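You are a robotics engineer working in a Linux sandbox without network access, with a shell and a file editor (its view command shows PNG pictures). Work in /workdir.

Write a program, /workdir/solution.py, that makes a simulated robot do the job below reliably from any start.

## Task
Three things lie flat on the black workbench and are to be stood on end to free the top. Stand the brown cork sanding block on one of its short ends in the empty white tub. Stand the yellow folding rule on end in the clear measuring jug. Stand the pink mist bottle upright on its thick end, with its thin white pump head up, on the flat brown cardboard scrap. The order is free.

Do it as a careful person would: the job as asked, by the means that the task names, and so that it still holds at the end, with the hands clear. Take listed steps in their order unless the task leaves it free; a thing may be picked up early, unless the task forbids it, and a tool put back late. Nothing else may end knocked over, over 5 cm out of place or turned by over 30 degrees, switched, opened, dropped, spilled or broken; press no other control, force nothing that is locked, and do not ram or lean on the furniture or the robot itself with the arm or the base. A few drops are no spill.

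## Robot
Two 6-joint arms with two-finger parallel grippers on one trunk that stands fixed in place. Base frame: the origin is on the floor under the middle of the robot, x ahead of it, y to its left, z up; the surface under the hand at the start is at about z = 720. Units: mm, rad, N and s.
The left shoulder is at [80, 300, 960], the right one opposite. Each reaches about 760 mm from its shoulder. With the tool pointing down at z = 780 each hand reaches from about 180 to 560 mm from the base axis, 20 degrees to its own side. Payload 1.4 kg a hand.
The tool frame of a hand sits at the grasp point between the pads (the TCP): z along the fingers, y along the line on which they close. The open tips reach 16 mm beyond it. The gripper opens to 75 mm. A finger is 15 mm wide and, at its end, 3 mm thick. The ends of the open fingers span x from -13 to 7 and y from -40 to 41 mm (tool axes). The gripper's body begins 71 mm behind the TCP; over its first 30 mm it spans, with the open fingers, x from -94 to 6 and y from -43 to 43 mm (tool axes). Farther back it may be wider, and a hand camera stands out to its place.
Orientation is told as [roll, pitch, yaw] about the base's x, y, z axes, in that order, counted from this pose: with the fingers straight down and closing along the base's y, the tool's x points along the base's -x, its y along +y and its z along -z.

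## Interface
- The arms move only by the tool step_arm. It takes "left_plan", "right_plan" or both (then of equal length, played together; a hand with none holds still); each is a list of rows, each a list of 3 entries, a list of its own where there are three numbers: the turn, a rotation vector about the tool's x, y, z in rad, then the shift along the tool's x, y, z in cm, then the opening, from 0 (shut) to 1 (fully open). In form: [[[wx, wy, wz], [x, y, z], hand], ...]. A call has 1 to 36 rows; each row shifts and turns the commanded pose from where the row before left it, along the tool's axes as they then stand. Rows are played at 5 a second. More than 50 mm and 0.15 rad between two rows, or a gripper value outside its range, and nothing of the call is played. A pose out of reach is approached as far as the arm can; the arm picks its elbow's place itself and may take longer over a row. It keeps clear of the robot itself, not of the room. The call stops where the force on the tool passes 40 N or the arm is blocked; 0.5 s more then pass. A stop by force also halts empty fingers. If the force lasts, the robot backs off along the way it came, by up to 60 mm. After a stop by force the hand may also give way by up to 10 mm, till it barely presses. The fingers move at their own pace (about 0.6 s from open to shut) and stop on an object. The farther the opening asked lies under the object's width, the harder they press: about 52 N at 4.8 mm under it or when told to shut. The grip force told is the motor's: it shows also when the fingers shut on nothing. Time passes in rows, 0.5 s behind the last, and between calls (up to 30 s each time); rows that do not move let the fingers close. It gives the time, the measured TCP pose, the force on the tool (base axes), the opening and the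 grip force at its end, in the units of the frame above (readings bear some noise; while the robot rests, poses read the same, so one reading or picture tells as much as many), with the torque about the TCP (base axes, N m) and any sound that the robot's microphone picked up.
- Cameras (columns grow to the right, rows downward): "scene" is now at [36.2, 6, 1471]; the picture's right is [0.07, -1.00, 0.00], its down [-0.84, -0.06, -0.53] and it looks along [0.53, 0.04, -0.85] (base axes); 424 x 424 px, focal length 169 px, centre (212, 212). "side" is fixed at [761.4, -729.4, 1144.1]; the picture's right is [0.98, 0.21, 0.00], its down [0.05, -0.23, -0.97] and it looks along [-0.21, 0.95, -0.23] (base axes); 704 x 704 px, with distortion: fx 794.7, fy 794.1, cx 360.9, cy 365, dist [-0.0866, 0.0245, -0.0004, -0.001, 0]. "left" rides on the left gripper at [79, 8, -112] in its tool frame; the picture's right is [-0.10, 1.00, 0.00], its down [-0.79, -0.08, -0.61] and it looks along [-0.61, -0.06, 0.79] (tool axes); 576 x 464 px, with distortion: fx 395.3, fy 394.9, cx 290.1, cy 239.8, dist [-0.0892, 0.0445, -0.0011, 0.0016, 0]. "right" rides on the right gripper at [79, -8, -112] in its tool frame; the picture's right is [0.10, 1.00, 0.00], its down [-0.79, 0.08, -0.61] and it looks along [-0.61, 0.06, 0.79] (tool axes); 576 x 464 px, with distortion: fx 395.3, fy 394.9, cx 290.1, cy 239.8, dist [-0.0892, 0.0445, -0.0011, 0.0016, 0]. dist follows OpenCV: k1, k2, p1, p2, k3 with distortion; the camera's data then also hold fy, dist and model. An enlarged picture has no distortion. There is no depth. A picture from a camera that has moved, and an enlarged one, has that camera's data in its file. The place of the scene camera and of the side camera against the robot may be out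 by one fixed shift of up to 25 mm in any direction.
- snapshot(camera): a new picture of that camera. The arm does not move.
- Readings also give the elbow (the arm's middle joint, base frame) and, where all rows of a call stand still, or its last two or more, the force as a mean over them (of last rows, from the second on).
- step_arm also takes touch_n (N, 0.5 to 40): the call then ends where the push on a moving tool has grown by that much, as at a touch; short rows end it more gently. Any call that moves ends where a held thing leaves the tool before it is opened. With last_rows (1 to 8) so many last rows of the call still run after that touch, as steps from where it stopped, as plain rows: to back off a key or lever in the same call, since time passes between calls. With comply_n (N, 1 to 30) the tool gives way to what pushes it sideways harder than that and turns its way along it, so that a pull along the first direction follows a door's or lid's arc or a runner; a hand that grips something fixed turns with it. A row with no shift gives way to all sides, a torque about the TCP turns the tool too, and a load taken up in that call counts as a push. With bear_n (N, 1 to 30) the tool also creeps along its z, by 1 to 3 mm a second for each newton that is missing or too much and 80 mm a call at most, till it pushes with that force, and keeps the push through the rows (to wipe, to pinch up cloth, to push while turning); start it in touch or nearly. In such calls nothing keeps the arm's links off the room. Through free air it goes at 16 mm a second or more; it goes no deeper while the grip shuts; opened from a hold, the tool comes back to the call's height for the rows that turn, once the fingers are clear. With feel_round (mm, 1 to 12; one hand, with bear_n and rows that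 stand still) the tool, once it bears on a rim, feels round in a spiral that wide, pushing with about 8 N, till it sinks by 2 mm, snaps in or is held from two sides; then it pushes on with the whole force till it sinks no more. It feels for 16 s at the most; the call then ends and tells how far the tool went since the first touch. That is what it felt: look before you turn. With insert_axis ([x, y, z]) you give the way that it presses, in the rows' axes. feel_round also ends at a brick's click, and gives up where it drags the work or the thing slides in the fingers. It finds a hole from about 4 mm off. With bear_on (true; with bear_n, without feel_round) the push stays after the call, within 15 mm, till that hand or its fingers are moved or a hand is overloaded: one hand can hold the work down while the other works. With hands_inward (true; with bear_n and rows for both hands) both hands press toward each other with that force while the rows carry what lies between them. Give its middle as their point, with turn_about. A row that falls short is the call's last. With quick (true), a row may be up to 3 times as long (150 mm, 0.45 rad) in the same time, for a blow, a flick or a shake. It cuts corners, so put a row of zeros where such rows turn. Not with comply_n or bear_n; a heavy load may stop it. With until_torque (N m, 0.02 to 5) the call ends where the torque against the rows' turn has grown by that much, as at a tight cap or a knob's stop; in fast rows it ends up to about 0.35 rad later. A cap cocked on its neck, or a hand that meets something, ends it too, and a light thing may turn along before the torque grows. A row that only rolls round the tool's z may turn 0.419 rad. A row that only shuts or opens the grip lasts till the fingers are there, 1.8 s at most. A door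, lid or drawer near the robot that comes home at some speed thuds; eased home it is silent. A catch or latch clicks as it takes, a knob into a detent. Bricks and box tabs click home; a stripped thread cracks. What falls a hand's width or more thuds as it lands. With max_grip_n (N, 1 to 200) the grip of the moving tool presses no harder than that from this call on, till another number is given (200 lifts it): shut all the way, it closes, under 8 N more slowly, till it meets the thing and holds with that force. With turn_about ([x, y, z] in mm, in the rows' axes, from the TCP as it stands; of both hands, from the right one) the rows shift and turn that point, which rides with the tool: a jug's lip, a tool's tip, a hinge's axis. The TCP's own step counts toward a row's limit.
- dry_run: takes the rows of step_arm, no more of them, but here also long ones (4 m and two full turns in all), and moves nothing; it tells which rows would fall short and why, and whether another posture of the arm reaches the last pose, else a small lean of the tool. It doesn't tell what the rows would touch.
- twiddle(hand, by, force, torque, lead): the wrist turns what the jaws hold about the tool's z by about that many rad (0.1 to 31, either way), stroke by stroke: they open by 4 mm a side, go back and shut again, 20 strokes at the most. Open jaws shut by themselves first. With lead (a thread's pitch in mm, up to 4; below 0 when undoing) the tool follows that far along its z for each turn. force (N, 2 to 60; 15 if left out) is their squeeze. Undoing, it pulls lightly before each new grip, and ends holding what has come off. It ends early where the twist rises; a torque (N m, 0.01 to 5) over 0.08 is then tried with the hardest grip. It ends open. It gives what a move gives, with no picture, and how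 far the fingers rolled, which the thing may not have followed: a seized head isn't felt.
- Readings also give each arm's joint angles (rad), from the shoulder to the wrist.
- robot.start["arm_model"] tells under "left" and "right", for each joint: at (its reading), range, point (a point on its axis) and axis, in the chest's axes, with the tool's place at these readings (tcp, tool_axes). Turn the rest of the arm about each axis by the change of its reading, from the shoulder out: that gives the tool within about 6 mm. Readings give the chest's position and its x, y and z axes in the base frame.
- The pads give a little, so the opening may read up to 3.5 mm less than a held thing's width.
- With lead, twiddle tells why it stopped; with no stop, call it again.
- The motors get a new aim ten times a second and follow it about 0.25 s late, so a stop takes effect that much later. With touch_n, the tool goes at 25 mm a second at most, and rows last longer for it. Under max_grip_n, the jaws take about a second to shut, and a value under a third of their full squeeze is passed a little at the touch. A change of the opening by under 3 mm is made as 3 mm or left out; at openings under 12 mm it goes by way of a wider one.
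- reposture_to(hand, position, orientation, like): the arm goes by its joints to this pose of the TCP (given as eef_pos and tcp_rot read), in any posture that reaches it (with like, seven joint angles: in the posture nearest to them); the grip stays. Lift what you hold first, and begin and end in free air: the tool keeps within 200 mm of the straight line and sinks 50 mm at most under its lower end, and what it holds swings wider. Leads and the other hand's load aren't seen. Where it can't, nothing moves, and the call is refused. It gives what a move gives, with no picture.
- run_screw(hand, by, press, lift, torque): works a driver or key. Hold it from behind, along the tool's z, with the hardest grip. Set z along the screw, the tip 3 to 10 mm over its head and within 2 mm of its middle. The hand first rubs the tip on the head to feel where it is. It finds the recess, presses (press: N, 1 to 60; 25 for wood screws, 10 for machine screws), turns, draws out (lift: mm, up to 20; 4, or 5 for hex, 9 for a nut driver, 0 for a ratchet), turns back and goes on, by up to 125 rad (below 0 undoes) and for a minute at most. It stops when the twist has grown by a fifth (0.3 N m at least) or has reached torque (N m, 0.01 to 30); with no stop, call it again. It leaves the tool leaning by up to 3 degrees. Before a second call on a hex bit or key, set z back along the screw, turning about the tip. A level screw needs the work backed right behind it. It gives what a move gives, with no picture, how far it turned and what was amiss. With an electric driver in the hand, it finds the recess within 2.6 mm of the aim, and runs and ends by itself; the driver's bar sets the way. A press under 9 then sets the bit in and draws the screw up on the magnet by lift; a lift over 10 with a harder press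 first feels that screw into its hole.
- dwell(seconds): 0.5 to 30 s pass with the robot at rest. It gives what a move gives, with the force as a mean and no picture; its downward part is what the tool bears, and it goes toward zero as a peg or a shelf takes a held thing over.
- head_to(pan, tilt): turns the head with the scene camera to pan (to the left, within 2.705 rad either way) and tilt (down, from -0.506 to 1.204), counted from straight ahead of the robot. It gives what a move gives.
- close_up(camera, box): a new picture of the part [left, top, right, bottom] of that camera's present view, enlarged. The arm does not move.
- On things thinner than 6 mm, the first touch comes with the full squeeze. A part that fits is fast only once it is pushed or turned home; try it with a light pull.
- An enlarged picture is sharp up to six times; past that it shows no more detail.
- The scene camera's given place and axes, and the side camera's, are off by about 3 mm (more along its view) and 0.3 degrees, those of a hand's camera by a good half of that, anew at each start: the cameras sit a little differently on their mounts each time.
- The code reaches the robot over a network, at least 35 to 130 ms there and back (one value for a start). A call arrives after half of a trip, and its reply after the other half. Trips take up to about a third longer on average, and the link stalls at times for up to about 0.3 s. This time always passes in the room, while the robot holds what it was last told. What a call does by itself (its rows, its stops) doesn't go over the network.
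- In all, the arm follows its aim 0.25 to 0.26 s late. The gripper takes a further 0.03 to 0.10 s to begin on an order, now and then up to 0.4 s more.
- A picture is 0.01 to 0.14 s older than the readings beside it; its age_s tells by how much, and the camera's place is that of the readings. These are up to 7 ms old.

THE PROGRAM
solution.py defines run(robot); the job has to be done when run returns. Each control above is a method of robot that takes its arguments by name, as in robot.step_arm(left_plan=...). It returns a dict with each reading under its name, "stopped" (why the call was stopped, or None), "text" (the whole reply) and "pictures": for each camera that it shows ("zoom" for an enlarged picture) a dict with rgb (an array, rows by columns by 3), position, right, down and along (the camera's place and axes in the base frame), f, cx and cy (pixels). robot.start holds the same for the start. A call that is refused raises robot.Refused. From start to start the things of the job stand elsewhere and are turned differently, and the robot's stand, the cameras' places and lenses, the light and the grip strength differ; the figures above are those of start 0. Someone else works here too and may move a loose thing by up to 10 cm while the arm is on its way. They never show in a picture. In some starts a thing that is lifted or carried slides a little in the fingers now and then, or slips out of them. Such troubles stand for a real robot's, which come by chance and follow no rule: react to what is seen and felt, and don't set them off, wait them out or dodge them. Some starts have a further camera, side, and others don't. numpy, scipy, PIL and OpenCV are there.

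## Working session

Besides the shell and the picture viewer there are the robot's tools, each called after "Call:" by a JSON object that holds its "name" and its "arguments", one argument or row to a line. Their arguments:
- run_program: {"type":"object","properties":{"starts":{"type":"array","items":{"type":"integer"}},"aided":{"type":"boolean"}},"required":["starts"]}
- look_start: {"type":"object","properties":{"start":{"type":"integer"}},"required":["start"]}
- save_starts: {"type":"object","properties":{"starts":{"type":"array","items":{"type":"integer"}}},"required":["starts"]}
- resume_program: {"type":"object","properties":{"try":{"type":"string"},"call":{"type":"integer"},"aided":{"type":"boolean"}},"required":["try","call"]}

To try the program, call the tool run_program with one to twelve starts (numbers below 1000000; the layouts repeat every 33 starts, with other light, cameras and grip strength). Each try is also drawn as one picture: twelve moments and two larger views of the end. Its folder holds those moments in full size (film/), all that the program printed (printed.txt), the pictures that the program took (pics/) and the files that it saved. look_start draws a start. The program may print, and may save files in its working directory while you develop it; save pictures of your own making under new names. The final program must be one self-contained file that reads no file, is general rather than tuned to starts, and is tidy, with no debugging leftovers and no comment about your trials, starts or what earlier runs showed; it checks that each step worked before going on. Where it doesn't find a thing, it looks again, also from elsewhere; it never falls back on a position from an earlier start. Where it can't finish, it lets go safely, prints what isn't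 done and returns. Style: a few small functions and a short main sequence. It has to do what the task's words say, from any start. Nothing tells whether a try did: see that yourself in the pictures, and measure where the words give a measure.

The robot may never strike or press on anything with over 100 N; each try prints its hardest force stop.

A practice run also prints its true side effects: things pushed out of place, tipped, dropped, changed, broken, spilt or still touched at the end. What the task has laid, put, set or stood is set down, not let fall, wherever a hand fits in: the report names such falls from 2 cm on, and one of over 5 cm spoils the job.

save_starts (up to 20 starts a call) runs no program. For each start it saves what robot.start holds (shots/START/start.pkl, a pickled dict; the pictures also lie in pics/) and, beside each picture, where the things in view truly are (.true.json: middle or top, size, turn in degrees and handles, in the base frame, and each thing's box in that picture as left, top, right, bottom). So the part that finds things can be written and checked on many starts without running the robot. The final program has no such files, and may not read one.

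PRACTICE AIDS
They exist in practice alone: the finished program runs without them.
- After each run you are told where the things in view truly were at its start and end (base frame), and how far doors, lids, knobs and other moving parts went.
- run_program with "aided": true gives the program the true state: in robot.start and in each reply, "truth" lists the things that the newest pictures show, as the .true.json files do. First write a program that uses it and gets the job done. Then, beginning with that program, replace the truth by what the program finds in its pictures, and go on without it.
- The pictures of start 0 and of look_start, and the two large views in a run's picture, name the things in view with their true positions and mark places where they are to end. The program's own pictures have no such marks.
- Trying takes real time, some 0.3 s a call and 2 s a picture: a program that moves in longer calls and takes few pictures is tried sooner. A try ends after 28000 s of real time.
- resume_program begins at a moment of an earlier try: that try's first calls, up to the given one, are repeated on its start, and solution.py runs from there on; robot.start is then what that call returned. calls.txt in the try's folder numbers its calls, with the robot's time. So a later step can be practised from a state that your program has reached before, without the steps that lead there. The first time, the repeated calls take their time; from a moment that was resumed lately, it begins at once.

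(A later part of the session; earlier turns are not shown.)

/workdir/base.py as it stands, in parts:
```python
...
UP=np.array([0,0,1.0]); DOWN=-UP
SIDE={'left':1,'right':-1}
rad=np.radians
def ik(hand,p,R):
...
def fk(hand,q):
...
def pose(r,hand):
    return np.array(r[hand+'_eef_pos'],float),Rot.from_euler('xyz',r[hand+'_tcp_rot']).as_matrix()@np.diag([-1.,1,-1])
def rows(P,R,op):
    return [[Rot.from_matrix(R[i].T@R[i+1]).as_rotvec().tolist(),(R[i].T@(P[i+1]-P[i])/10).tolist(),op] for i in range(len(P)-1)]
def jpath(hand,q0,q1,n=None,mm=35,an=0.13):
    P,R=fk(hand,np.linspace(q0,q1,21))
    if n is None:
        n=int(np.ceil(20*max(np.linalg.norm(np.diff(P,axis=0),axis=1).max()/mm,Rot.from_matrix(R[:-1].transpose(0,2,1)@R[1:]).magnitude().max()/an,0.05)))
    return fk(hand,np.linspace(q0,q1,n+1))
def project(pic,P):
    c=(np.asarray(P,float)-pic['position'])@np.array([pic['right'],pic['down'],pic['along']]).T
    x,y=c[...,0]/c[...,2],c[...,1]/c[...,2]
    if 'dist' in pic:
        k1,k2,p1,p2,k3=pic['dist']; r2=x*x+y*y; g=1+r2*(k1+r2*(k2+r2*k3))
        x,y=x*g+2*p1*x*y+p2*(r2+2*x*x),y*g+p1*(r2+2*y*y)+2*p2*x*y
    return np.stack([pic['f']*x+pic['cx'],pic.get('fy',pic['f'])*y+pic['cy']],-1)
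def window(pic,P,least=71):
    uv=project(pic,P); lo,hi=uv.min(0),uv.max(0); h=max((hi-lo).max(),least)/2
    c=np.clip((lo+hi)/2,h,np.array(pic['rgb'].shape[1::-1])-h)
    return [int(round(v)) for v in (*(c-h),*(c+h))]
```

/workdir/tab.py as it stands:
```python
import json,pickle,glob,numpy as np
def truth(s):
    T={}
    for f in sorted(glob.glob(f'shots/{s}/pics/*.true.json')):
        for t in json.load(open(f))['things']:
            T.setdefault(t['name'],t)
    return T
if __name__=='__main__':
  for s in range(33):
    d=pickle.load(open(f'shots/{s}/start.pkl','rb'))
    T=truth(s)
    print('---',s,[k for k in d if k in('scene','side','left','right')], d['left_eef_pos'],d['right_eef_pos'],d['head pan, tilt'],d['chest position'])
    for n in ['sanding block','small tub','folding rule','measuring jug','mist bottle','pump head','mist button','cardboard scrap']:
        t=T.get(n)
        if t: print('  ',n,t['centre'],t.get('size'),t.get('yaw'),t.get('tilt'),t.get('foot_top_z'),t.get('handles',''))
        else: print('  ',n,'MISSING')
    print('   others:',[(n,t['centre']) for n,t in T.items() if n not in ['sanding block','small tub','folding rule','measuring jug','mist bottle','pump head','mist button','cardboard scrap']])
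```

Call:
{"name": "run_program", "arguments": {
  "starts": [0],
  "aided": true
}}

```text
start 0: the program ran to its end; ended at 5 s after 9 calls; force stops 0; side effects: none; picture: runs/004_start0/film.png
truly, at the start (base frame, mm): sanding block middle [449.0, 31.0, 735.0], turned 167.0 degrees; small tub middle [717.0, -102.0, 770.0], turned -69.0 degrees; folding rule middle [578.0, 289.0, 737.0], turned -56.0 degrees; measuring jug middle [771.0, 84.0, 792.0], turned 72.0 degrees; mist bottle middle [350.0, -54.0, 737.0], turned 0.0 degrees; cardboard scrap middle [419.0, 292.0, 722.0], turned -18.0 degrees; waxing sponge middle [450.0, -340.0, 735.0]; tin of wax middle [455.0, -230.0, 740.0], turned -90.0 degrees; lid middle [445.0, -440.0, 768.0], turned -90.0 degrees; body butter jar middle [445.0, -440.0, 745.0], turned -90.0 degrees; comb middle [535.0, -340.0, 722.0], turned -85.0 degrees; mist button middle [350.0, -136.0, 737.0], slid to -0.0 (shut 0.0, open 5.0); pump head middle [350.0, -68.0, 737.0], turned 0.0 degrees; spray cleaner middle [630.0, -280.0, 832.0], turned -80.0 degrees; lid middle [445.0, -550.0, 864.0], turned -90.0 degrees; hair spray can middle [445.0, -550.0, 797.0], turned -90.0 degrees
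truly, at the end (base frame, mm): sanding block middle [449.0, 31.0, 735.0], turned 167.0 degrees; small tub middle [717.0, -102.0, 770.0], turned -69.0 degrees; folding rule middle [578.0, 289.0, 737.0], turned -56.0 degrees; measuring jug middle [771.0, 84.0, 792.0], turned 72.0 degrees; mist bottle middle [350.0, -54.0, 737.0], turned 0.0 degrees; cardboard scrap middle [419.0, 292.0, 722.0], turned -18.0 degrees; lid middle [445.0, -550.0, 864.0], turned -90.0 degrees; hair spray can middle [445.0, -550.0, 797.0], turned -90.0 degrees; lid middle [445.0, -440.0, 768.0], turned -90.0 degrees; body butter jar middle [445.0, -440.0, 745.0], turned -90.0 degrees; waxing sponge middle [450.0, -340.0, 735.0]; lid middle [535.0, -565.0, 794.0], turned -90.0 degrees; small scrubbing brush middle [445.0, 743.0, 737.0], turned 2.0 degrees; oil dropper bottle middle [535.0, -565.0, 760.0], turned -90.0 degrees; sponge middle [445.0, 822.0, 736.0]; tin of wax middle [455.0, -230.0, 740.0], turned -90.0 degrees
truly, parts that move: mist button slides from 0 (shut) to 5 (open) mm: -0 at the start, -0 to -0 on the way, -0 at the end
None [(array([208.3, 511.8, 913.9]), array([209.8, 512.6, 914.6])), (array([ 208.3, -511.8,  913.9]), array([ 208.6, -511.4,  914.8]))]
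[85, 136, 201, 253] 3.62 times; it has an f, cx and cy of its own
[172, 140, 293, 260] 3.50 times; it has an f, cx and cy of its own
```

View /workdir/runs/004_start0/film.png

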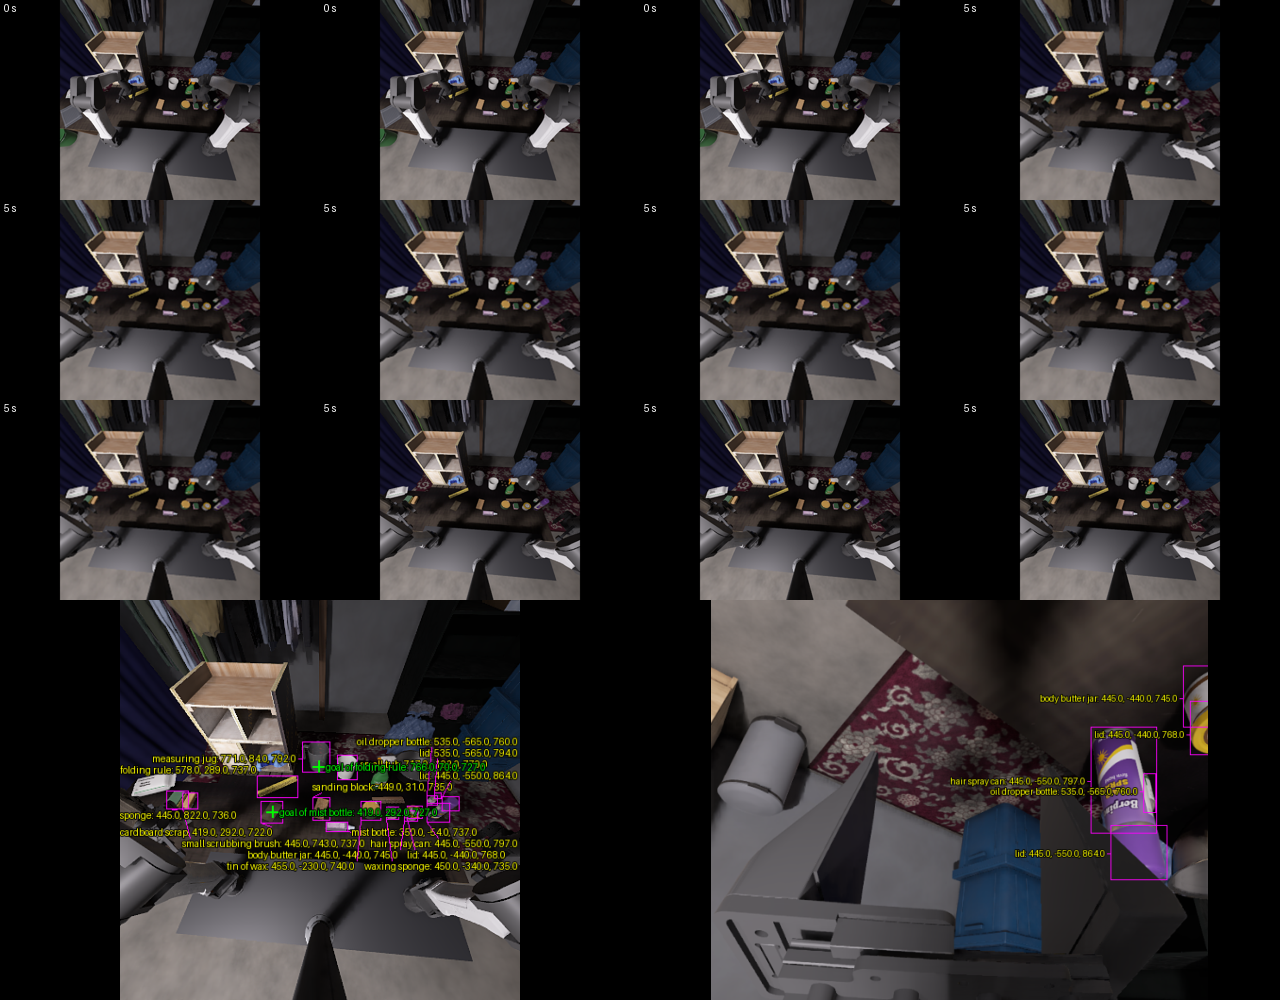

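```bash
cd /workdir; python3 - <<'E'
from base import *
from tab import truth
import json
o=pickle.load(open('runs/004_start0/out.pkl','rb'))
cv2.imwrite('m.png',np.hstack([cv2.resize(p['rgb'],(636,636)) for p in o['wide']])[:,:,::-1])
# camera shift from boxes
from scipy.optimize import least_squares
def corners(t):
    a=rad(t['yaw']);u=np.array([np.cos(a),np.sin(a),0]);v=np.cross(UP,u);s=np.array(t['size'])/2
    if t['name']=='small tub':
        th=np.linspace(0,6.28,40); return np.array([np.array(t['centre'])+[r*np.cos(k),r*np.sin(k),z] for k in th for r,z in((53.5,50),(48,-50))])
    return np.array([np.array(t['centre'])+i*s[0]*u+j*s[1]*v+k*s[2]*UP for i in(1,-1) for j in(1,-1) for k in(1,-1)])
for s in range(0,33,2):
    d=pickle.load(open(f'shots/{s}/start.pkl','rb')); line='%2d f=%.0f pos=%s'%(s,d['pictures']['scene']['f'],d['pictures']['scene']['position'])
    pic=d['pictures']['scene']
    for t in json.load(open(f'shots/{s}/pics/000_scene.true.json'))['things']:
        if t['name'] in('sanding block','small tub') and 'box' in t:
            uv=project(pic,corners(t)); line+=' '+str((np.array(t['box'])-np.r_[uv.min(0),uv.max(0)]).round(1))
    print(line)
E
```

```text
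 0 f=169 pos=[  36.2    6.  1471. ] [ 0.5  0.5 -0.1 -0.1] [-0.6 -0.  -0.3  0.2]
 2 f=200 pos=[  45.1   11.4 1481.3] [-0.5  4.  -0.8  2.6] [-1.1  3.7 -0.5  3.8]
 4 f=214 pos=[  42.9   27.8 1483.1] [2.2 1.6 1.5 1. ] [0.3 2.3 0.9 1.4]
 6 f=166 pos=[  48.1   15.7 1486. ] [0.9 3.4 1.2 2.4] [0.6 2.8 1.  3.5]
 8 f=189 pos=[  39.7    2.8 1474.5] [-0.7  1.3 -2.1  0.5] [-1.1  1.7 -0.8  1. ]
10 f=194 pos=[  40.4    9.  1475.5] [-0.6  2.1 -1.2  0.6] [-1.8  1.5 -1.2  1.8]
12 f=164 pos=[  53.6   -4.  1492.5] [0.4 1.9 0.3 0.9] [-0.1  2.1 -0.1  2. ]
14 f=202 pos=[  44.5   16.8 1481.7] [-0.9  1.3 -1.3  0.9] [-1.1  1.  -0.6  1. ]
16 f=174 pos=[  52.6    9.4 1491.3] [ 0.8  2.   0.8 -0. ] [-0.3  1.3  0.6  0.8]
18 f=159 pos=[  49.6   -8.7 1486.9] [0.8 2.  0.1 1.2] [0.5 2.2 0.9 1.6]
20 f=184 pos=[  50.7   19.  1490.7] [-0.4  1.9 -2.   1.2] [-1.5  1.4 -1.2  1.4]
22 f=178 pos=[  46.4   24.1 1486.2] [0.5 1.8 0.1 0.8] [-0.6  1.9  0.2  1.5]
24 f=173 pos=[  43.     1.5 1478. ] [ 0.9  3.9 -0.4  3. ] [-0.3  3.7 -0.3  4.2]
26 f=213 pos=[  38.4   13.7 1474. ] [1.2 3.4 0.7 2.6] [0.9 3.2 0.4 3.4]
28 f=161 pos=[  42.9   35.3 1486.3] [-1.5  3.5 -1.6  1.9] [-1.5  3.9 -1.7  3.4]
30 f=202 pos=[  44.6    7.  1480.3] [ 1.1  1.9 -0.   0.7] [0.1 2.4 0.1 1.4]
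32 f=181 pos=[  28.4   18.6 1465.8] [-0.2  1.6 -1.8  1.1] [-1.   2.4 -1.8  1.6]
```

View /workdir/m.png

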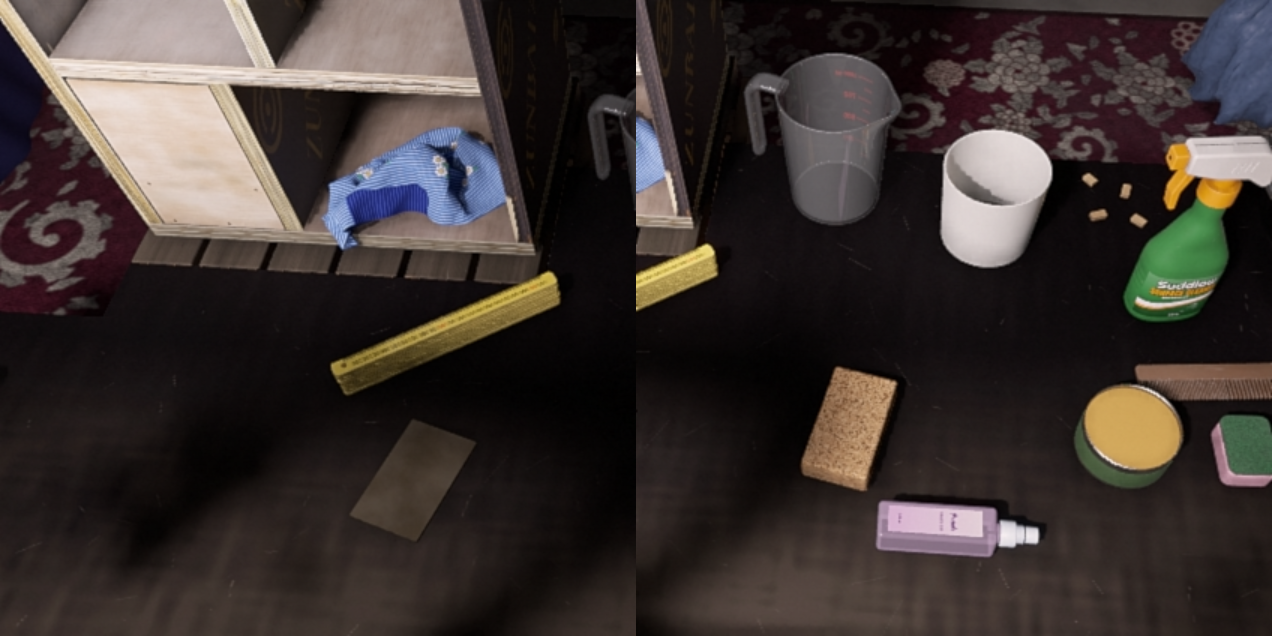

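```bash
cd /workdir; cat > e2.py <<'E'
def run(robot):
    S={'r':robot.start}; out={'start':robot.start,'views':[],'log':[]}
    def send(h,rw,**k):
        for i in range(0,len(rw),36):
            S['r']=robot.step_arm(**{h+'_plan':rw[i:i+36]},**k)
            if S['r']['stopped']: print('STOP',S['r']['stopped'])
    def goq(h,q1):
        q0,_=ik(h,*pose(S['r'],h)); send(h,rows(*jpath(h,q0,q1),1))
        p,R=fk(h,q1); pm,Rm=pose(S['r'],h)
        out['log'].append((h,q1,dict((k,v) for k,v in S['r'].items() if k.startswith(h))))
    PARK=lambda h:rad([55*SIDE[h],100,115,55,0,0])
    plans={}
    for h in SIDE:
        q0,_=ik(h,*pose(S['r'],h))
        q1=rad([0,95,105,60,0,0])
        plans[h+'_plan']=rows(*jpath(h,q0,q1,8),1)+rows(*jpath(h,q1,PARK(h),12),1)
    S['r']=robot.step_arm(**plans)
    sc=robot.start['pictures']['scene']
    z=[]
    for y0,y1 in((130,620),(-330,200)):
        b=window(sc,[[x,y,zz] for x,zz in((280,720),(880,880)) for y in(y0,y1)])
        z.append(robot.close_up(camera='scene',box=b))
    T={t['name']:t for r in z for t in r['truth']}
    out['wide']=[r['pictures']['zoom'] for r in z]; out['truth']=T; out['near']={}
    for n in ['sanding block','small tub','folding rule','measuring jug','mist bottle','cardboard scrap']:
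        if n in T:
            out['near'][n]=robot.close_up(camera='scene',box=window(sc,[T[n]['centre']]))['pictures']['zoom']
    rng=np.random.default_rng(int(T['sanding block']['centre'][0]))
    tall=[(np.array(T[n]['centre'][:2]),r,zt) for n,r,zt in(('measuring jug',130,900),('small tub',90,850),('spray cleaner',130,990),('hair spray can',100,930)) if n in T]
    body=np.array([[0,0,16],[0,90,-55],[0,-90,-55],[-94,90,-55],[-94,-90,-55],[95,0,-112],[0,40,16],[0,-40,16]])
    def clear(h,q):
        p,R=fk(h,q); pts=p[...,None,:]+body@np.swapaxes(R,-1,-2)
        ok=(pts[...,2]>800).all(-1)&(pts[...,0]<680).all(-1)
        for c,r,zt in tall: ok&=((np.linalg.norm(pts[...,:2]-c,axis=-1)>r)|(pts[...,2]>zt)).all(-1)
        return ok
    for h in SIDE:
        goq(h,rad([0,95,105,60,0,0])); n=0
        while n<NV:
            name=(['sanding block','folding rule','mist bottle'] if h=='left' else ['sanding block','mist bottle'])[n%(3 if h=='left' else 2)]
            q=rad(rng.uniform([-60,20,20,0,-45,-105],[60,110,130,95,45,105],(200000,6)))
            p,R=fk(h,q); cam=p+R@[79,8*SIDE[h],-112]; d=np.array(T[name]['centre'])-cam; D=np.linalg.norm(d,axis=1)
            look=R@np.array([-0.42,0,0.907])
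            good=np.flatnonzero(((d*look).sum(1)/D>0.985)&(D<(290 if n%2 else 380))&(d[:,2]/D<-0.6)&clear(h,q))
            q0,_=ik(h,*pose(S['r'],h))
            good=[i for i in good if clear(h,np.linspace(q0,q[i],12)).all()]
            n+=1
            if not good: continue
            goq(h,q[good[0]])
            pic=robot.snapshot(camera=h)['pictures'][h]
            out['views'].append((h,name,out['log'][-1][2],pic))
        goq(h,rad([0,95,105,60,0,0])); goq(h,PARK(h))
    pickle.dump(out,open('out.pkl','wb'))
NV=16
E
cat base.py e2.py > solution.py
```

```text
(no output)
```

Call:
{"name": "run_program", "arguments": {
  "starts": [4,23],
  "aided": true
}}

```text
start 4: the program ran to its end; ended at 136 s after 79 calls; force stops 0; side effects: none; picture: runs/005_start4/film.png
truly, at the start (base frame, mm): sanding block middle [427.0, 103.0, 735.0], turned -72.0 degrees; small tub middle [545.0, -74.0, 770.0], turned -170.0 degrees; folding rule middle [517.0, 350.0, 737.0], turned 24.0 degrees; measuring jug middle [711.0, 108.0, 792.0], turned 48.0 degrees; mist bottle middle [350.0, -54.0, 737.0], turned 0.0 degrees; cardboard scrap middle [441.0, 224.0, 722.0], turned 28.0 degrees; waxing sponge middle [450.0, -340.0, 735.0]; tin of wax middle [455.0, -230.0, 740.0], turned -90.0 degrees; lid middle [445.0, -440.0, 768.0], turned -90.0 degrees; body butter jar middle [445.0, -440.0, 745.0], turned -90.0 degrees; comb middle [535.0, -340.0, 722.0], turned -85.0 degrees; mist button middle [350.0, -136.0, 737.0], slid to -0.0 (shut 0.0, open 5.0); spray cleaner trigger middle [625.0, -250.0, 900.0], turned to -0.0 degrees (shut 0.0, open 20.0); pump head middle [350.0, -68.0, 737.0], turned 0.0 degrees; spray cleaner middle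 [630.0, -280.0, 832.0], turned -80.0 degrees; hair spray can middle [445.0, -550.0, 797.0], turned -90.0 degrees
truly, at the end (base frame, mm): sanding block middle [427.0, 103.0, 735.0], turned -72.0 degrees; small tub middle [545.0, -74.0, 770.0], turned -170.0 degrees; folding rule middle [517.0, 350.0, 737.0], turned 24.0 degrees; measuring jug middle [711.0, 108.0, 792.0], turned 48.0 degrees; mist bottle middle [350.0, -54.0, 737.0], turned 0.0 degrees; cardboard scrap middle [441.0, 224.0, 722.0], turned 28.0 degrees; lid middle [445.0, -550.0, 864.0], turned -90.0 degrees; hair spray can middle [445.0, -550.0, 797.0], turned -90.0 degrees; lid middle [445.0, -440.0, 768.0], turned -90.0 degrees; body butter jar middle [445.0, -440.0, 745.0], turned -90.0 degrees; waxing sponge middle [450.0, -340.0, 735.0]; lid middle [535.0, -565.0, 794.0], turned -90.0 degrees; oil dropper bottle middle [535.0, -565.0, 760.0], turned -90.0 degrees; small scrubbing brush middle [445.0, 743.0, 737.0], turned 2.0 degrees; tin of wax middle [455.0, -230.0, 740.0], turned -90.0 degrees; comb middle [535.0, -340.0, 722.0], turned -85.0 degrees
truly, parts that move: mist button slides from 0 (shut) to 5 (open) mm: -0 at the start, -0 to -0 on the way, -0 at the end; spray cleaner trigger turns from 0 (shut) to 20 (open) degrees: -0 at the start, -0 to -0 on the way, -0 at the end; plywood drawer slides from 0 (shut) to 190 (open) mm: 0 at the start, 0 to 0 on the way, 0 at the end

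start 23: the program ran to its end; ended at 139 s after 79 calls; force stops 0; side effects: none; picture: runs/005_start23/film.png
truly, at the start (base frame, mm): sanding block middle [487.0, 82.0, 735.0], turned 17.0 degrees; small tub middle [553.0, -55.0, 770.0], turned -136.0 degrees; folding rule middle [633.0, 319.0, 737.0], turned 52.0 degrees; measuring jug middle [759.0, 18.0, 792.0], turned -49.0 degrees; mist bottle middle [400.0, -54.0, 737.0], turned 0.0 degrees; cardboard scrap middle [459.0, 253.0, 722.0], turned -41.0 degrees; waxing sponge middle [500.0, -340.0, 735.0]; tin of wax middle [505.0, -230.0, 740.0], turned -90.0 degrees; lid middle [495.0, -440.0, 768.0], turned -90.0 degrees; mist button middle [400.0, -136.0, 737.0], slid to -0.0 (shut 0.0, open 5.0); body butter jar middle [495.0, -440.0, 745.0], turned -90.0 degrees; pump head middle [400.0, -68.0, 737.0], turned 0.0 degrees; comb middle [585.0, -340.0, 722.0], turned -85.0 degrees; lid middle [495.0, -550.0, 864.0], turned -90.0 degrees; spray cleaner trigger middle [675.0, -250.0, 900.0], turned to -0.0 degrees (shut 0.0, open 20.0); hair spray can middle [495.0, -550.0, 797.0], turned -90.0 degrees
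truly, at the end (base frame, mm): sanding block middle [487.0, 82.0, 735.0], turned 17.0 degrees; small tub middle [592.0, -10.0, 770.0], turned -136.0 degrees; folding rule middle [633.0, 319.0, 737.0], turned 52.0 degrees; measuring jug middle [759.0, 18.0, 792.0], turned -49.0 degrees; mist bottle middle [400.0, -54.0, 737.0], turned 0.0 degrees; cardboard scrap middle [459.0, 253.0, 722.0], turned -41.0 degrees; lid middle [495.0, -550.0, 864.0], turned -90.0 degrees; hair spray can middle [495.0, -550.0, 797.0], turned -90.0 degrees; lid middle [495.0, -440.0, 768.0], turned -90.0 degrees; body butter jar middle [495.0, -440.0, 745.0], turned -90.0 degrees; waxing sponge middle [500.0, -340.0, 735.0]; lid middle [585.0, -565.0, 794.0], turned -90.0 degrees; small scrubbing brush middle [495.0, 743.0, 737.0], turned 2.0 degrees; oil dropper bottle middle [585.0, -565.0, 760.0], turned -90.0 degrees
truly, parts that move: mist button slides from 0 (shut) to 5 (open) mm: -0 at the start, -0 to -0 on the way, -0 at the end; spray cleaner trigger turns from 0 (shut) to 20 (open) degrees: -0 at the start, -0 to -0 on the way, -0 at the end; plywood drawer slides from 0 (shut) to 190 (open) mm: 0 at the start, 0 to 0 on the way, 0 at the end
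```

```bash
cd /workdir; python3 - <<'E'
from base import *
np.set_printoptions(suppress=True,linewidth=200)
o=pickle.load(open('runs/005_start4/out.pkl','rb'))
for h,q,r in o['log'][:26]:
    p,R=fk(h,q); pm,Rm=pose(r,h); qm,_=ik(h,pm,Rm)
    print(h[0],np.degrees(q).round(0),'dp',(pm-p).round(1),'dq',np.degrees(qm-q).round(1),'F',r[h+'_force'])
V=o['views']; print(len(V))
ims=[cv2.resize(v[3]['rgb'],(384,309)) for v in V[:6]+V[-6:]]
cv2.imwrite('m.png',np.vstack([np.hstack(ims[k:k+4]) for k in (0,4,8)])[:,:,::-1])
E
```

```text
l [  0.  95. 105.  60.   0.   0.] dp [-0.4  1.9 -2.1] dq [ 0.3  0.2  0.7 -0.7  0.3 -0.5] F [-6.1, -1.3, -2.6]
l [-53.  68. 112.  30.  35.  60.] dp [-0.  -2.1  3.7] dq [-0.1  0.6 -0.4  0.6 -0.2 -0.2] F [-0.6, 1.3, 1.8]
l [-17.  53.  83.  56.  43.   2.] dp [ 0.6 -2.3  0.7] dq [-0.4  0.3  0.4 -0.6  0.1  0.9] F [-6.2, 1.7, 0.5]
l [-35.  46.  57.  77. -26.  90.] dp [4.5 4.1 0.3] dq [ 0.4  0.  -0.2 -0.2  1.  -0.6] F [-8.5, 6.4, -0.5]
l [-37.  85. 127.  14.   7. -76.] dp [-0.9 -1.3 -5.4] dq [ 0.2 -1.3 -0.2 -0.4 -0.9  0.2] F [5.2, -2.5, -1.8]
l [12. 73. 98. 47. -1. 98.] dp [-1.5 -0.8  3. ] dq [-0.   1.1  1.  -0.7 -0.1 -0.2] F [-5.9, -2.0, -0.2]
l [-43.  75. 112.  29. -20.  66.] dp [ 0.8  2.2 -2.5] dq [ 0.3 -0.6 -0.5  0.7  0.1  0.4] F [2.1, -2.0, -0.1]
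l [-50.  49.  58.  88.  29.  81.] dp [-1.3  1.5  4. ] dq [ 0.3  1.4  0.8 -0.5 -1.1 -0.2] F [-1.6, 3.6, 0.1]
l [ 7. 46. 59. 67. -1. 13.] dp [ 4.9 -1.4  8.6] dq [-0.8 -0.1 -2.1  1.4  1.3  0.5] F [0.8, 0.0, 1.3]
l [-45.  63.  70.  73.   0.  34.] dp [ 2.8 -0.1 -5.7] dq [ 0.6 -1.  -0.3 -0.4 -0.7 -0.1] F [-0.6, 1.1, -1.5]
l [-35.  48.  59.  80.  10. -81.] dp [-2.9 -2.4  7.3] dq [-0.4  1.4  0.7 -0.1 -0.2  0.3] F [-5.3, 4.1, -1.2]
l [  1.  64.  69.  77.  -1. -63.] dp [ 0.8  2.7 -5.4] dq [ 0.1 -1.1 -0.5  0.3  0.8 -0.4] F [1.1, 0.2, -1.1]
l [-58.  48.  64.  70.  13. -84.] dp [-0.7 -1.5 10.5] dq [-0.1  1.8  0.7 -0.2 -0.1 -0.1] F [0.9, -1.4, 1.3]
l [-23.  57.  79.  63. -13.  52.] dp [-0.6 -0.8 -6.6] dq [-0.5 -1.3 -0.5  0.   0.9 -0.2] F [8.0, -3.7, -1.4]
l [-2. 71. 95. 50.  2. 80.] dp [ 1.  -0.5  0.2] dq [ 0.2 -0.2 -0.5  0.3 -0.5 -0.4] F [4.3, -0.3, 0.3]
l [-39.  40.  55.  78. -27.  47.] dp [-1.2  2.9  3.5] dq [-0.1  1.6  1.8 -0.8  0.9  0.1] F [-7.3, 6.1, 0.6]
l [-38.  65.  88.  52.  16. -20.] dp [-1.6 -1.7 -7.4] dq [-0.1 -1.5 -0.5  0.1 -0.7  0.3] F [5.4, -4.6, 0.2]
l [  0.  95. 105.  60.   0.   0.] dp [2.  0.5 1.2] dq [ 0.1  0.5  0.4 -0.9  0.  -0.3] F [3.8, 0.4, 0.3]
l [ 55. 100. 115.  55.   0.   0.] dp [-4.  -0.3  0.5] dq [ 0.7  0.1 -0.1  0.8 -0.3  1.1] F [1.3, 2.1, 0.4]
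r [  0.  95. 105.  60.   0.   0.] dp [-0.1 -2.   0.8] dq [-0.4  0.5  0.4 -0.4 -0.1  0.4] F [1.8, -0.8, 1.3]
r [41. 64. 84. 44.  7. 63.] dp [-3.2 -2.9  1.6] dq [ 0.   0.7  0.6  0.5 -0.1 -0.4] F [-4.6, -4.6, -0.4]
r [ 40.  73. 101.  46.   1. -31.] dp [ 1.5  4.5 -4.5] dq [ 0.1 -1.4 -0.9 -0.3  0.6  0.4] F [-0.2, 0.8, -0.3]
r [ 43.  75. 101.  31.  17.  49.] dp [ 1.1 -3.6 -2.6] dq [-0.3 -0.1 -0.   0.5 -0.3 -1.1] F [3.5, 1.4, -0.8]
r [ 42.  42.  58.  82.   2. -41.] dp [-2.3  2.9  6.7] dq [ 0.1  1.6  0.9 -0.5  0.9  0.3] F [-8.0, -6.7, 1.0]
r [54. 54. 54. 78. -3. 93.] dp [  0.   -2.5 -13.8] dq [-0.3 -1.7 -0.   0.2  0.3 -0.8] F [-0.3, -1.1, -1.3]
r [ 51.  55.  77.  68. -18.  68.] dp [0.1 5.3 4.2] dq [ 0.5  0.1 -0.9  0.6 -0.1  1.2] F [4.1, 6.4, -1.2]
32
```

View /workdir/m.png

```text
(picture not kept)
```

```bash
cd /workdir; cat > fit0.py <<'E'
from base import *
from scipy.optimize import least_squares
from scipy.ndimage import map_coordinates
def box(l,w,h,c):
    s=np.array([[i,j,k] for i in(1,-1) for j in(1,-1) for k in(1,-1)])
    half=np.array([l,w,h])/2
    return np.vstack([s*(half-c*(1-e)) for e in np.eye(3)])
def cone(r0,r1,h):
    t=np.linspace(0,2*np.pi,48,endpoint=False)
    return np.array([[r*np.cos(a),r*np.sin(a),z] for r,z in((r0,-h/2),(r1,h/2)) for a in t])
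SHAPE={'sanding block':box(110,62,30,1.5),'folding rule':box(235,17,34,1),'mist bottle':box(108,35,35,2),'cardboard scrap':box(110,70,4,0.01),'small tub':cone(48.5,53.5,100)}
def feature(rgb,name):
    r,g,b=np.moveaxis(cv2.GaussianBlur(rgb.astype(np.float32),(0,0),0.8),2,0); s=r+g+b+60
    if name=='sanding block': return (r-b)/s
    if name=='folding rule': return ((r+g)/2-b)/s
    if name=='mist bottle': return ((r+b)/2-g)/s*2+np.sqrt(b)/60
    if name=='cardboard scrap': return np.sqrt(g)/30+(g-b)/s
    return np.sqrt(np.minimum(np.minimum(r,g),b))/40
FING=np.array([[0,370],[20,355],[184,183],[202,200],[202,360],[385,355],[378,165],[400,165],[576,335],[576,464],[0,464]])
def fingermask(hand):
    m=np.zeros((464,576),np.uint8); p=FING.copy()
    if hand=='right': p[:,0]=580-p[:,0]
    cv2.fillPoly(m,[p],1); return cv2.dilate(m,np.ones((9,9)))>0
def edges(pic,F,P,reach,mask=None,step=5):
    uv=project(pic,P); hull=cv2.convexHull(uv.astype(np.float32),returnPoints=False)[:,0]
    X,N=[],[]; mid=uv.mean(0)
    for i,j in zip(hull,np.roll(hull,-1)):
        d=uv[j]-uv[i]; L=np.linalg.norm(d); k=int(L/step+0.3)
        n=np.array([d[1],-d[0]])/max(L,1e-9); n*=np.sign(n@(uv[i]-mid))
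        for t in (np.arange(k)+0.5)/max(k,1): X.append(P[i]*(1-t)+P[j]*t); N.append(n)
    X,N=np.array(X),np.array(N); u=project(pic,X)
    s=np.arange(-reach-2,reach+2.1,0.5); L=u[:,None]+s[:,None]*N[:,None]; Tn=N[:,None,::-1]*[1,-1]
    f=sum(map_coordinates(F,(L+k*Tn-0.5)[...,::-1].transpose(2,0,1),order=1,cval=np.nan) for k in(-1.5,0,1.5))/3
    g=f[:,:-4]-f[:,4:]; s=s[2:-2]
    ok=np.isfinite(g).all(1); g=np.nan_to_num(g)
    k=np.clip(g.argmax(1),1,len(s)-2); r=np.arange(len(g)); a,b,c=g[r,k-1],g[r,k],g[r,k+1]
    d=s[k]+0.5*np.clip(0.5*(a-c)/np.minimum(a-2*b+c,-1e-9),-1,1)
    ok&=b>0.02
    e=u+d[:,None]*N
    if mask is not None:
        for w in(u,e):
            ij=np.clip(w.astype(int),0,[mask.shape[1]-1,mask.shape[0]-1]); ok&=~mask[ij[:,1],ij[:,0]]
    return X[ok],N[ok],e[ok]
def world(t,name):
    yaw=rad(t['yaw']+(90 if name=='mist bottle' else 0)); c=np.array(t['centre'],float)
    if name=='mist bottle': c[2]=737.5
    return c+SHAPE[name]@Rot.from_rotvec(yaw*UP).as_matrix().T
def moved(pic,x,about):
    R=Rot.from_rotvec(x[3:]).as_matrix(); q=dict(pic)
    q['position']=about+R@(pic['position']-about)+x[:3]
    for k in('right','down','along'): q[k]=R@pic[k]
    return q
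def draw(pic,P,im,col=(0,255,0)):
    uv=project(pic,P); h=cv2.convexHull(((uv-0.5)*16).astype(np.int32)); cv2.polylines(im,[h],True,col,1,cv2.LINE_AA,4)
E
cat > err.py <<'E'
from fit0 import *
import sys,itertools
np.set_printoptions(suppress=True,linewidth=200)
def solve(o,h,r,pic,name,T):
    p,R=pose(r,h); m=fingermask(h); x=np.zeros(6); Fs={n:feature(pic['rgb'],n) for n in SHAPE}
    # coarse: shift of silhouette
    P=world(T[name],name); sil=np.zeros((464,576),np.float32)
    cv2.fillConvexPoly(sil,cv2.convexHull(project(pic,P).astype(np.int32)),1)
    ring=cv2.dilate(sil,np.ones((15,15)))-sil; K=sil/sil.sum()-ring/ring.sum()
    F=np.pad(np.where(m,0,Fs[name]),50).astype(np.float32); sc=cv2.matchTemplate(F,K,cv2.TM_CCORR); dy,dx=np.array(np.unravel_index(sc.argmax(),sc.shape))-50
    tgt=project(pic,P.mean(0))+[dx,dy]
    x=least_squares(lambda x:np.r_[project(moved(pic,x,p),P.mean(0))-tgt,x[:3]/8,x[3:]/0.05],x).x
    for it,reach in enumerate((12,8,10,6,4,3,3)):
        q=moved(pic,x,p); E=[]
        for n in SHAPE:
            if it<2 and n!=name: continue
            P=world(T[n],n)
            if ((P-q['position'])@q['along']).min()<60 or np.abs(project(q,P.mean(0))-[288,232]).max()>330: continue
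            if np.abs((P.mean(0)-q['position'])@q['along'])/np.linalg.norm(P.mean(0)-q['position'])<0.7: continue
            E.append(edges(q,Fs[n],P,reach,m))
        X,N,e=(np.vstack(a) for a in zip(*E))
        f=lambda x:np.r_[((project(moved(pic,x,p),X)-e)*N).sum(1),x[:3]/15,x[3:]/0.1]
        s=least_squares(f,x,loss='cauchy',f_scale=max(reach/4,0.8),x_scale=[1,1,1,.01,.01,.01]); x=s.x
    sd=np.sqrt(np.diag(np.linalg.inv(s.jac.T@s.jac)))
    return x,np.median(np.abs(s.fun)),len(X),sd
if __name__=='__main__':
  res={}
  for run in sys.argv[1:]:
    o=pickle.load(open(f'runs/{run}/out.pkl','rb')); T=o['truth']; ims=[]; res[run]=[]
    for h,name,r,pic in o['views']:
        x,md,n,sd=solve(o,h,r,pic,name,T); p,R=pose(r,h); q,_=ik(h,p,R); qt,_=ik(h,p+x[:3],Rot.from_rotvec(x[3:]).as_matrix()@R)
        res[run].append((h,q,x,md,n,sd,r))
        print(h[0],np.degrees(q).round(0),'dp',x[:3].round(0),'dr',np.degrees(x[3:]).round(1),'dq',np.degrees(qt-q).round(1),'%.2f'%md,n,'%.1f'%np.degrees(sd[3:].max()))
        im=pic['rgb'].copy()
        for n in SHAPE:
            P=world(T[n],n)
            if ((P-pic['position'])@pic['along']).min()>60: draw(moved(pic,x,p),P,im)
        ims.append(im)
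    cv2.imwrite('m.png',np.vstack([np.hstack(ims[k:k+3]) for k in (0,len(ims)-3)])[:,:,::-1])
  pickle.dump(res,open('err.pkl','wb'))
E
python3 err.py 005_start4
```

```text
l [-53.  69. 111.  30.  35.  60.] dp [  3.  10. -12.] dr [ 2.2 -2.  -3.1] dq [ 0.7 -0.8  5.  -8.6  1.6  5.5] 0.47 183 0.5
l [-18.  53.  84.  56.  43.   3.] dp [  4.  16. -16.] dr [-4.7  1.1 -2.9] dq [ 3.7  1.6  4.8 -8.5 -5.6  7.8] 0.44 172 0.6
l [-34.  46.  57.  77. -25.  89.] dp [ 4. 10. -3.] dr [ 0.2  0.8 -2.4] dq [ 1.5 -1.4 -1.7  2.8 -0.4  4.2] 0.43 122 0.7
l [-37.  84. 127.  14.   6. -75.] dp [  7.   7. -16.] dr [ 4.1  0.1 -2.8] dq [ 1.1 -4.  -1.8 -0.3  0.6  5.1] 0.28 180 0.1
l [12. 74. 99. 46. -1. 98.] dp [ -1.  11. -33.] dr [-9.  -1.9 -4. ] dq [  6.8  -3.8   2.2  -4.4 -12.1   7.5] 0.22 141 0.9
l [-43.  75. 112.  29. -20.  67.] dp [  3.   9. -11.] dr [ 0.4 -0.7 -2.4] dq [ 1.6 -1.1  1.4 -1.3 -0.9  4.2] 0.20 66 0.7
l [-50.  50.  58.  87.  28.  81.] dp [ 3.  2. -2.] dr [ 3.4  1.1 -3.1] dq [-0.  -1.  -0.4  1.1  1.6  3.4] 0.57 210 0.5
l [ 6. 46. 57. 69.  0. 13.] dp [-57. -63. -74.] dr [ 32.3 -19.9   3.8] dq [-22.5   8.8  46.2 -49.5  40.2 -15.3] 0.77 105 0.4
l [-44.  62.  70.  72.  -0.  33.] dp [ 3.  7. -8.] dr [ 2.8 -0.1 -4. ] dq [-0.  -1.1  0.5  0.3  1.5  4.2] 0.48 149 0.2
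l [-35.  49.  60.  80.   9. -81.] dp [10.  8. -5.] dr [ 2.3  5.2 -2.9] dq [  1.8  -7.4 -11.2   8.6  -0.8   4.8] 0.34 144 0.6
l [  1.  63.  68.  77.   0. -63.] dp [ -31.   58. -158.] dr [ -3.7 -41.3  -3. ] dq [  15.5   -3.    66.  -108.3  -16.8   11. ] 0.97 72 0.9
l [-58.  50.  64.  70.  12. -84.] dp [ 3.  9. -2.] dr [ 3.5  1.  -3. ] dq [ 0.6 -2.  -3.1  3.8  0.8  3.7] 0.37 159 0.2
l [-24.  55.  79.  63. -12.  52.] dp [ 2.  4. -8.] dr [-0.1  1.6 -3.4] dq [ 0.7 -2.3 -1.8  1.9 -0.9  4.2] 0.39 153 0.4
l [-1. 70. 94. 51.  1. 80.] dp [ -5.  -2. -21.] dr [-2.4  0.2 -3.4] dq [ 1.1 -0.6  4.  -4.3 -3.5  3.8] 0.37 215 0.3
l [-39.  42.  57.  77. -26.  47.] dp [ 8. 10. -3.] dr [-0.4  1.5 -2.9] dq [ 1.8 -2.7 -3.8  4.4 -0.9  5.3] 0.31 85 0.9
l [-38.  64.  88.  52.  15. -20.] dp [ 2.  7. -3.] dr [ 3.5  2.1 -3.4] dq [ 0.4 -2.3 -2.6  3.   0.6  4.2] 0.43 238 0.3
r [41. 65. 85. 44.  7. 63.] dp [ 4. -8. -6.] dr [-1.9  2.2 -5. ] dq [-0.6 -0.9 -0.8  2.4 -1.9  4.1] 0.72 262 0.3
r [ 40.  72. 100.  45.   2. -30.] dp [ -3. -10.   1.] dr [-3.2  0.6 -5. ] dq [ 0.1 -0.6 -1.1  3.  -3.3  4.4] 0.57 220 0.1
r [ 43.  75. 101.  32.  17.  48.] dp [ 4. -7. -6.] dr [-3.2  3.3 -5.3] dq [-0.5 -1.3 -1.9  4.1 -2.5  4.2] 0.53 249 0.3
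r [ 42.  43.  59.  81.   3. -41.] dp [  5. -16.  10.] dr [-3.5  0.7 -4.2] dq [-1.7 -1.2 -3.7  5.2 -1.8  2.7] 0.24 117 0.4
r [53. 52. 54. 79. -3. 92.] dp [ 1. -6. -9.] dr [-3.4 -2.  -4.8] dq [ 1.1 -0.2  1.   0.9 -4.5  5.3] 0.47 235 0.3
r [ 51.  55.  76.  68. -18.  69.] dp [ 2. -3.  1.] dr [-3.2 -2.1 -4.5] dq [ 0.9 -1.8 -2.9  4.3 -3.5  5.8] 0.60 216 0.2
r [ 56.  51.  75.  45. -16. -33.] dp [  4. -12.  -7.] dr [-0.6  0.1 -4.5] dq [-1.1 -0.8  0.2  0.5 -1.5  3.2] 0.54 178 0.3
r [ 56.  48.  62.  81. -12.  29.] dp [ 4. -8.  4.] dr [-2.2 -1.4 -3.3] dq [-0.6 -0.3 -0.9  2.3 -2.1  3. ] 0.29 127 0.5
r [29. 26. 37. 81. 43. 62.] dp [ 1. -3. -7.] dr [-5.7  2.9 -3. ] dq [ 0.3 -1.8 -3.4  4.  -3.4  4.5] 0.51 270 0.3
r [ 35.  61.  85.  62.   7. 104.] dp [ 9. -1. -0.] dr [-6.3  1.8 -5.4] dq [ 1.  -4.  -7.7  8.4 -4.3  6.3] 0.40 170 0.3
r [40. 57. 85. 28. 22.  4.] dp [ 3. -9. -9.] dr [-2.8  3.8 -4.8] dq [-0.7 -1.9 -2.2  3.7 -1.9  3.8] 0.45 216 0.2
r [ 25.  46.  64.  85.  18. -97.] dp [ -4. -22.  -3.] dr [-2.2  1.6 -6.1] dq [-2.5  0.8  2.5 -0.6 -0.5  4. ] 0.35 71 0.6
r [44. 67. 81. 61. 10.  5.] dp [-2. -9. -1.] dr [-4.3  0.6 -5. ] dq [ 0.5 -0.7 -1.2  3.3 -3.9  4.7] 0.86 215 0.2
r [ 16.  74. 115.  28.  37.  23.] dp [-2. -5. -2.] dr [-3.5  4.8 -4.2] dq [ 0.2 -0.4 -1.6  4.4 -3.4  4.3] 0.52 264 0.2
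r [ 58.  71.  87.  51. -10.  63.] dp [ 4. -6. -3.] dr [-2.1  0.5 -5. ] dq [-0.1 -1.1 -1.5  3.3 -2.5  4.4] 0.55 290 0.2
r [24. 65. 88. 60. 14. 38.] dp [-0. -6.  1.] dr [-3.5  1.9 -4.7] dq [-0.  -0.5 -1.4  3.1 -2.9  4.5] 0.44 195 0.2/workdir/fit0.py:54: RuntimeWarning: invalid value encountered in cast
  uv=project(pic,P); h=cv2.convexHull(((uv-0.5)*16).astype(np.int32)); cv2.polylines(im,[h],True,col,1,cv2.LINE_AA,4)
```

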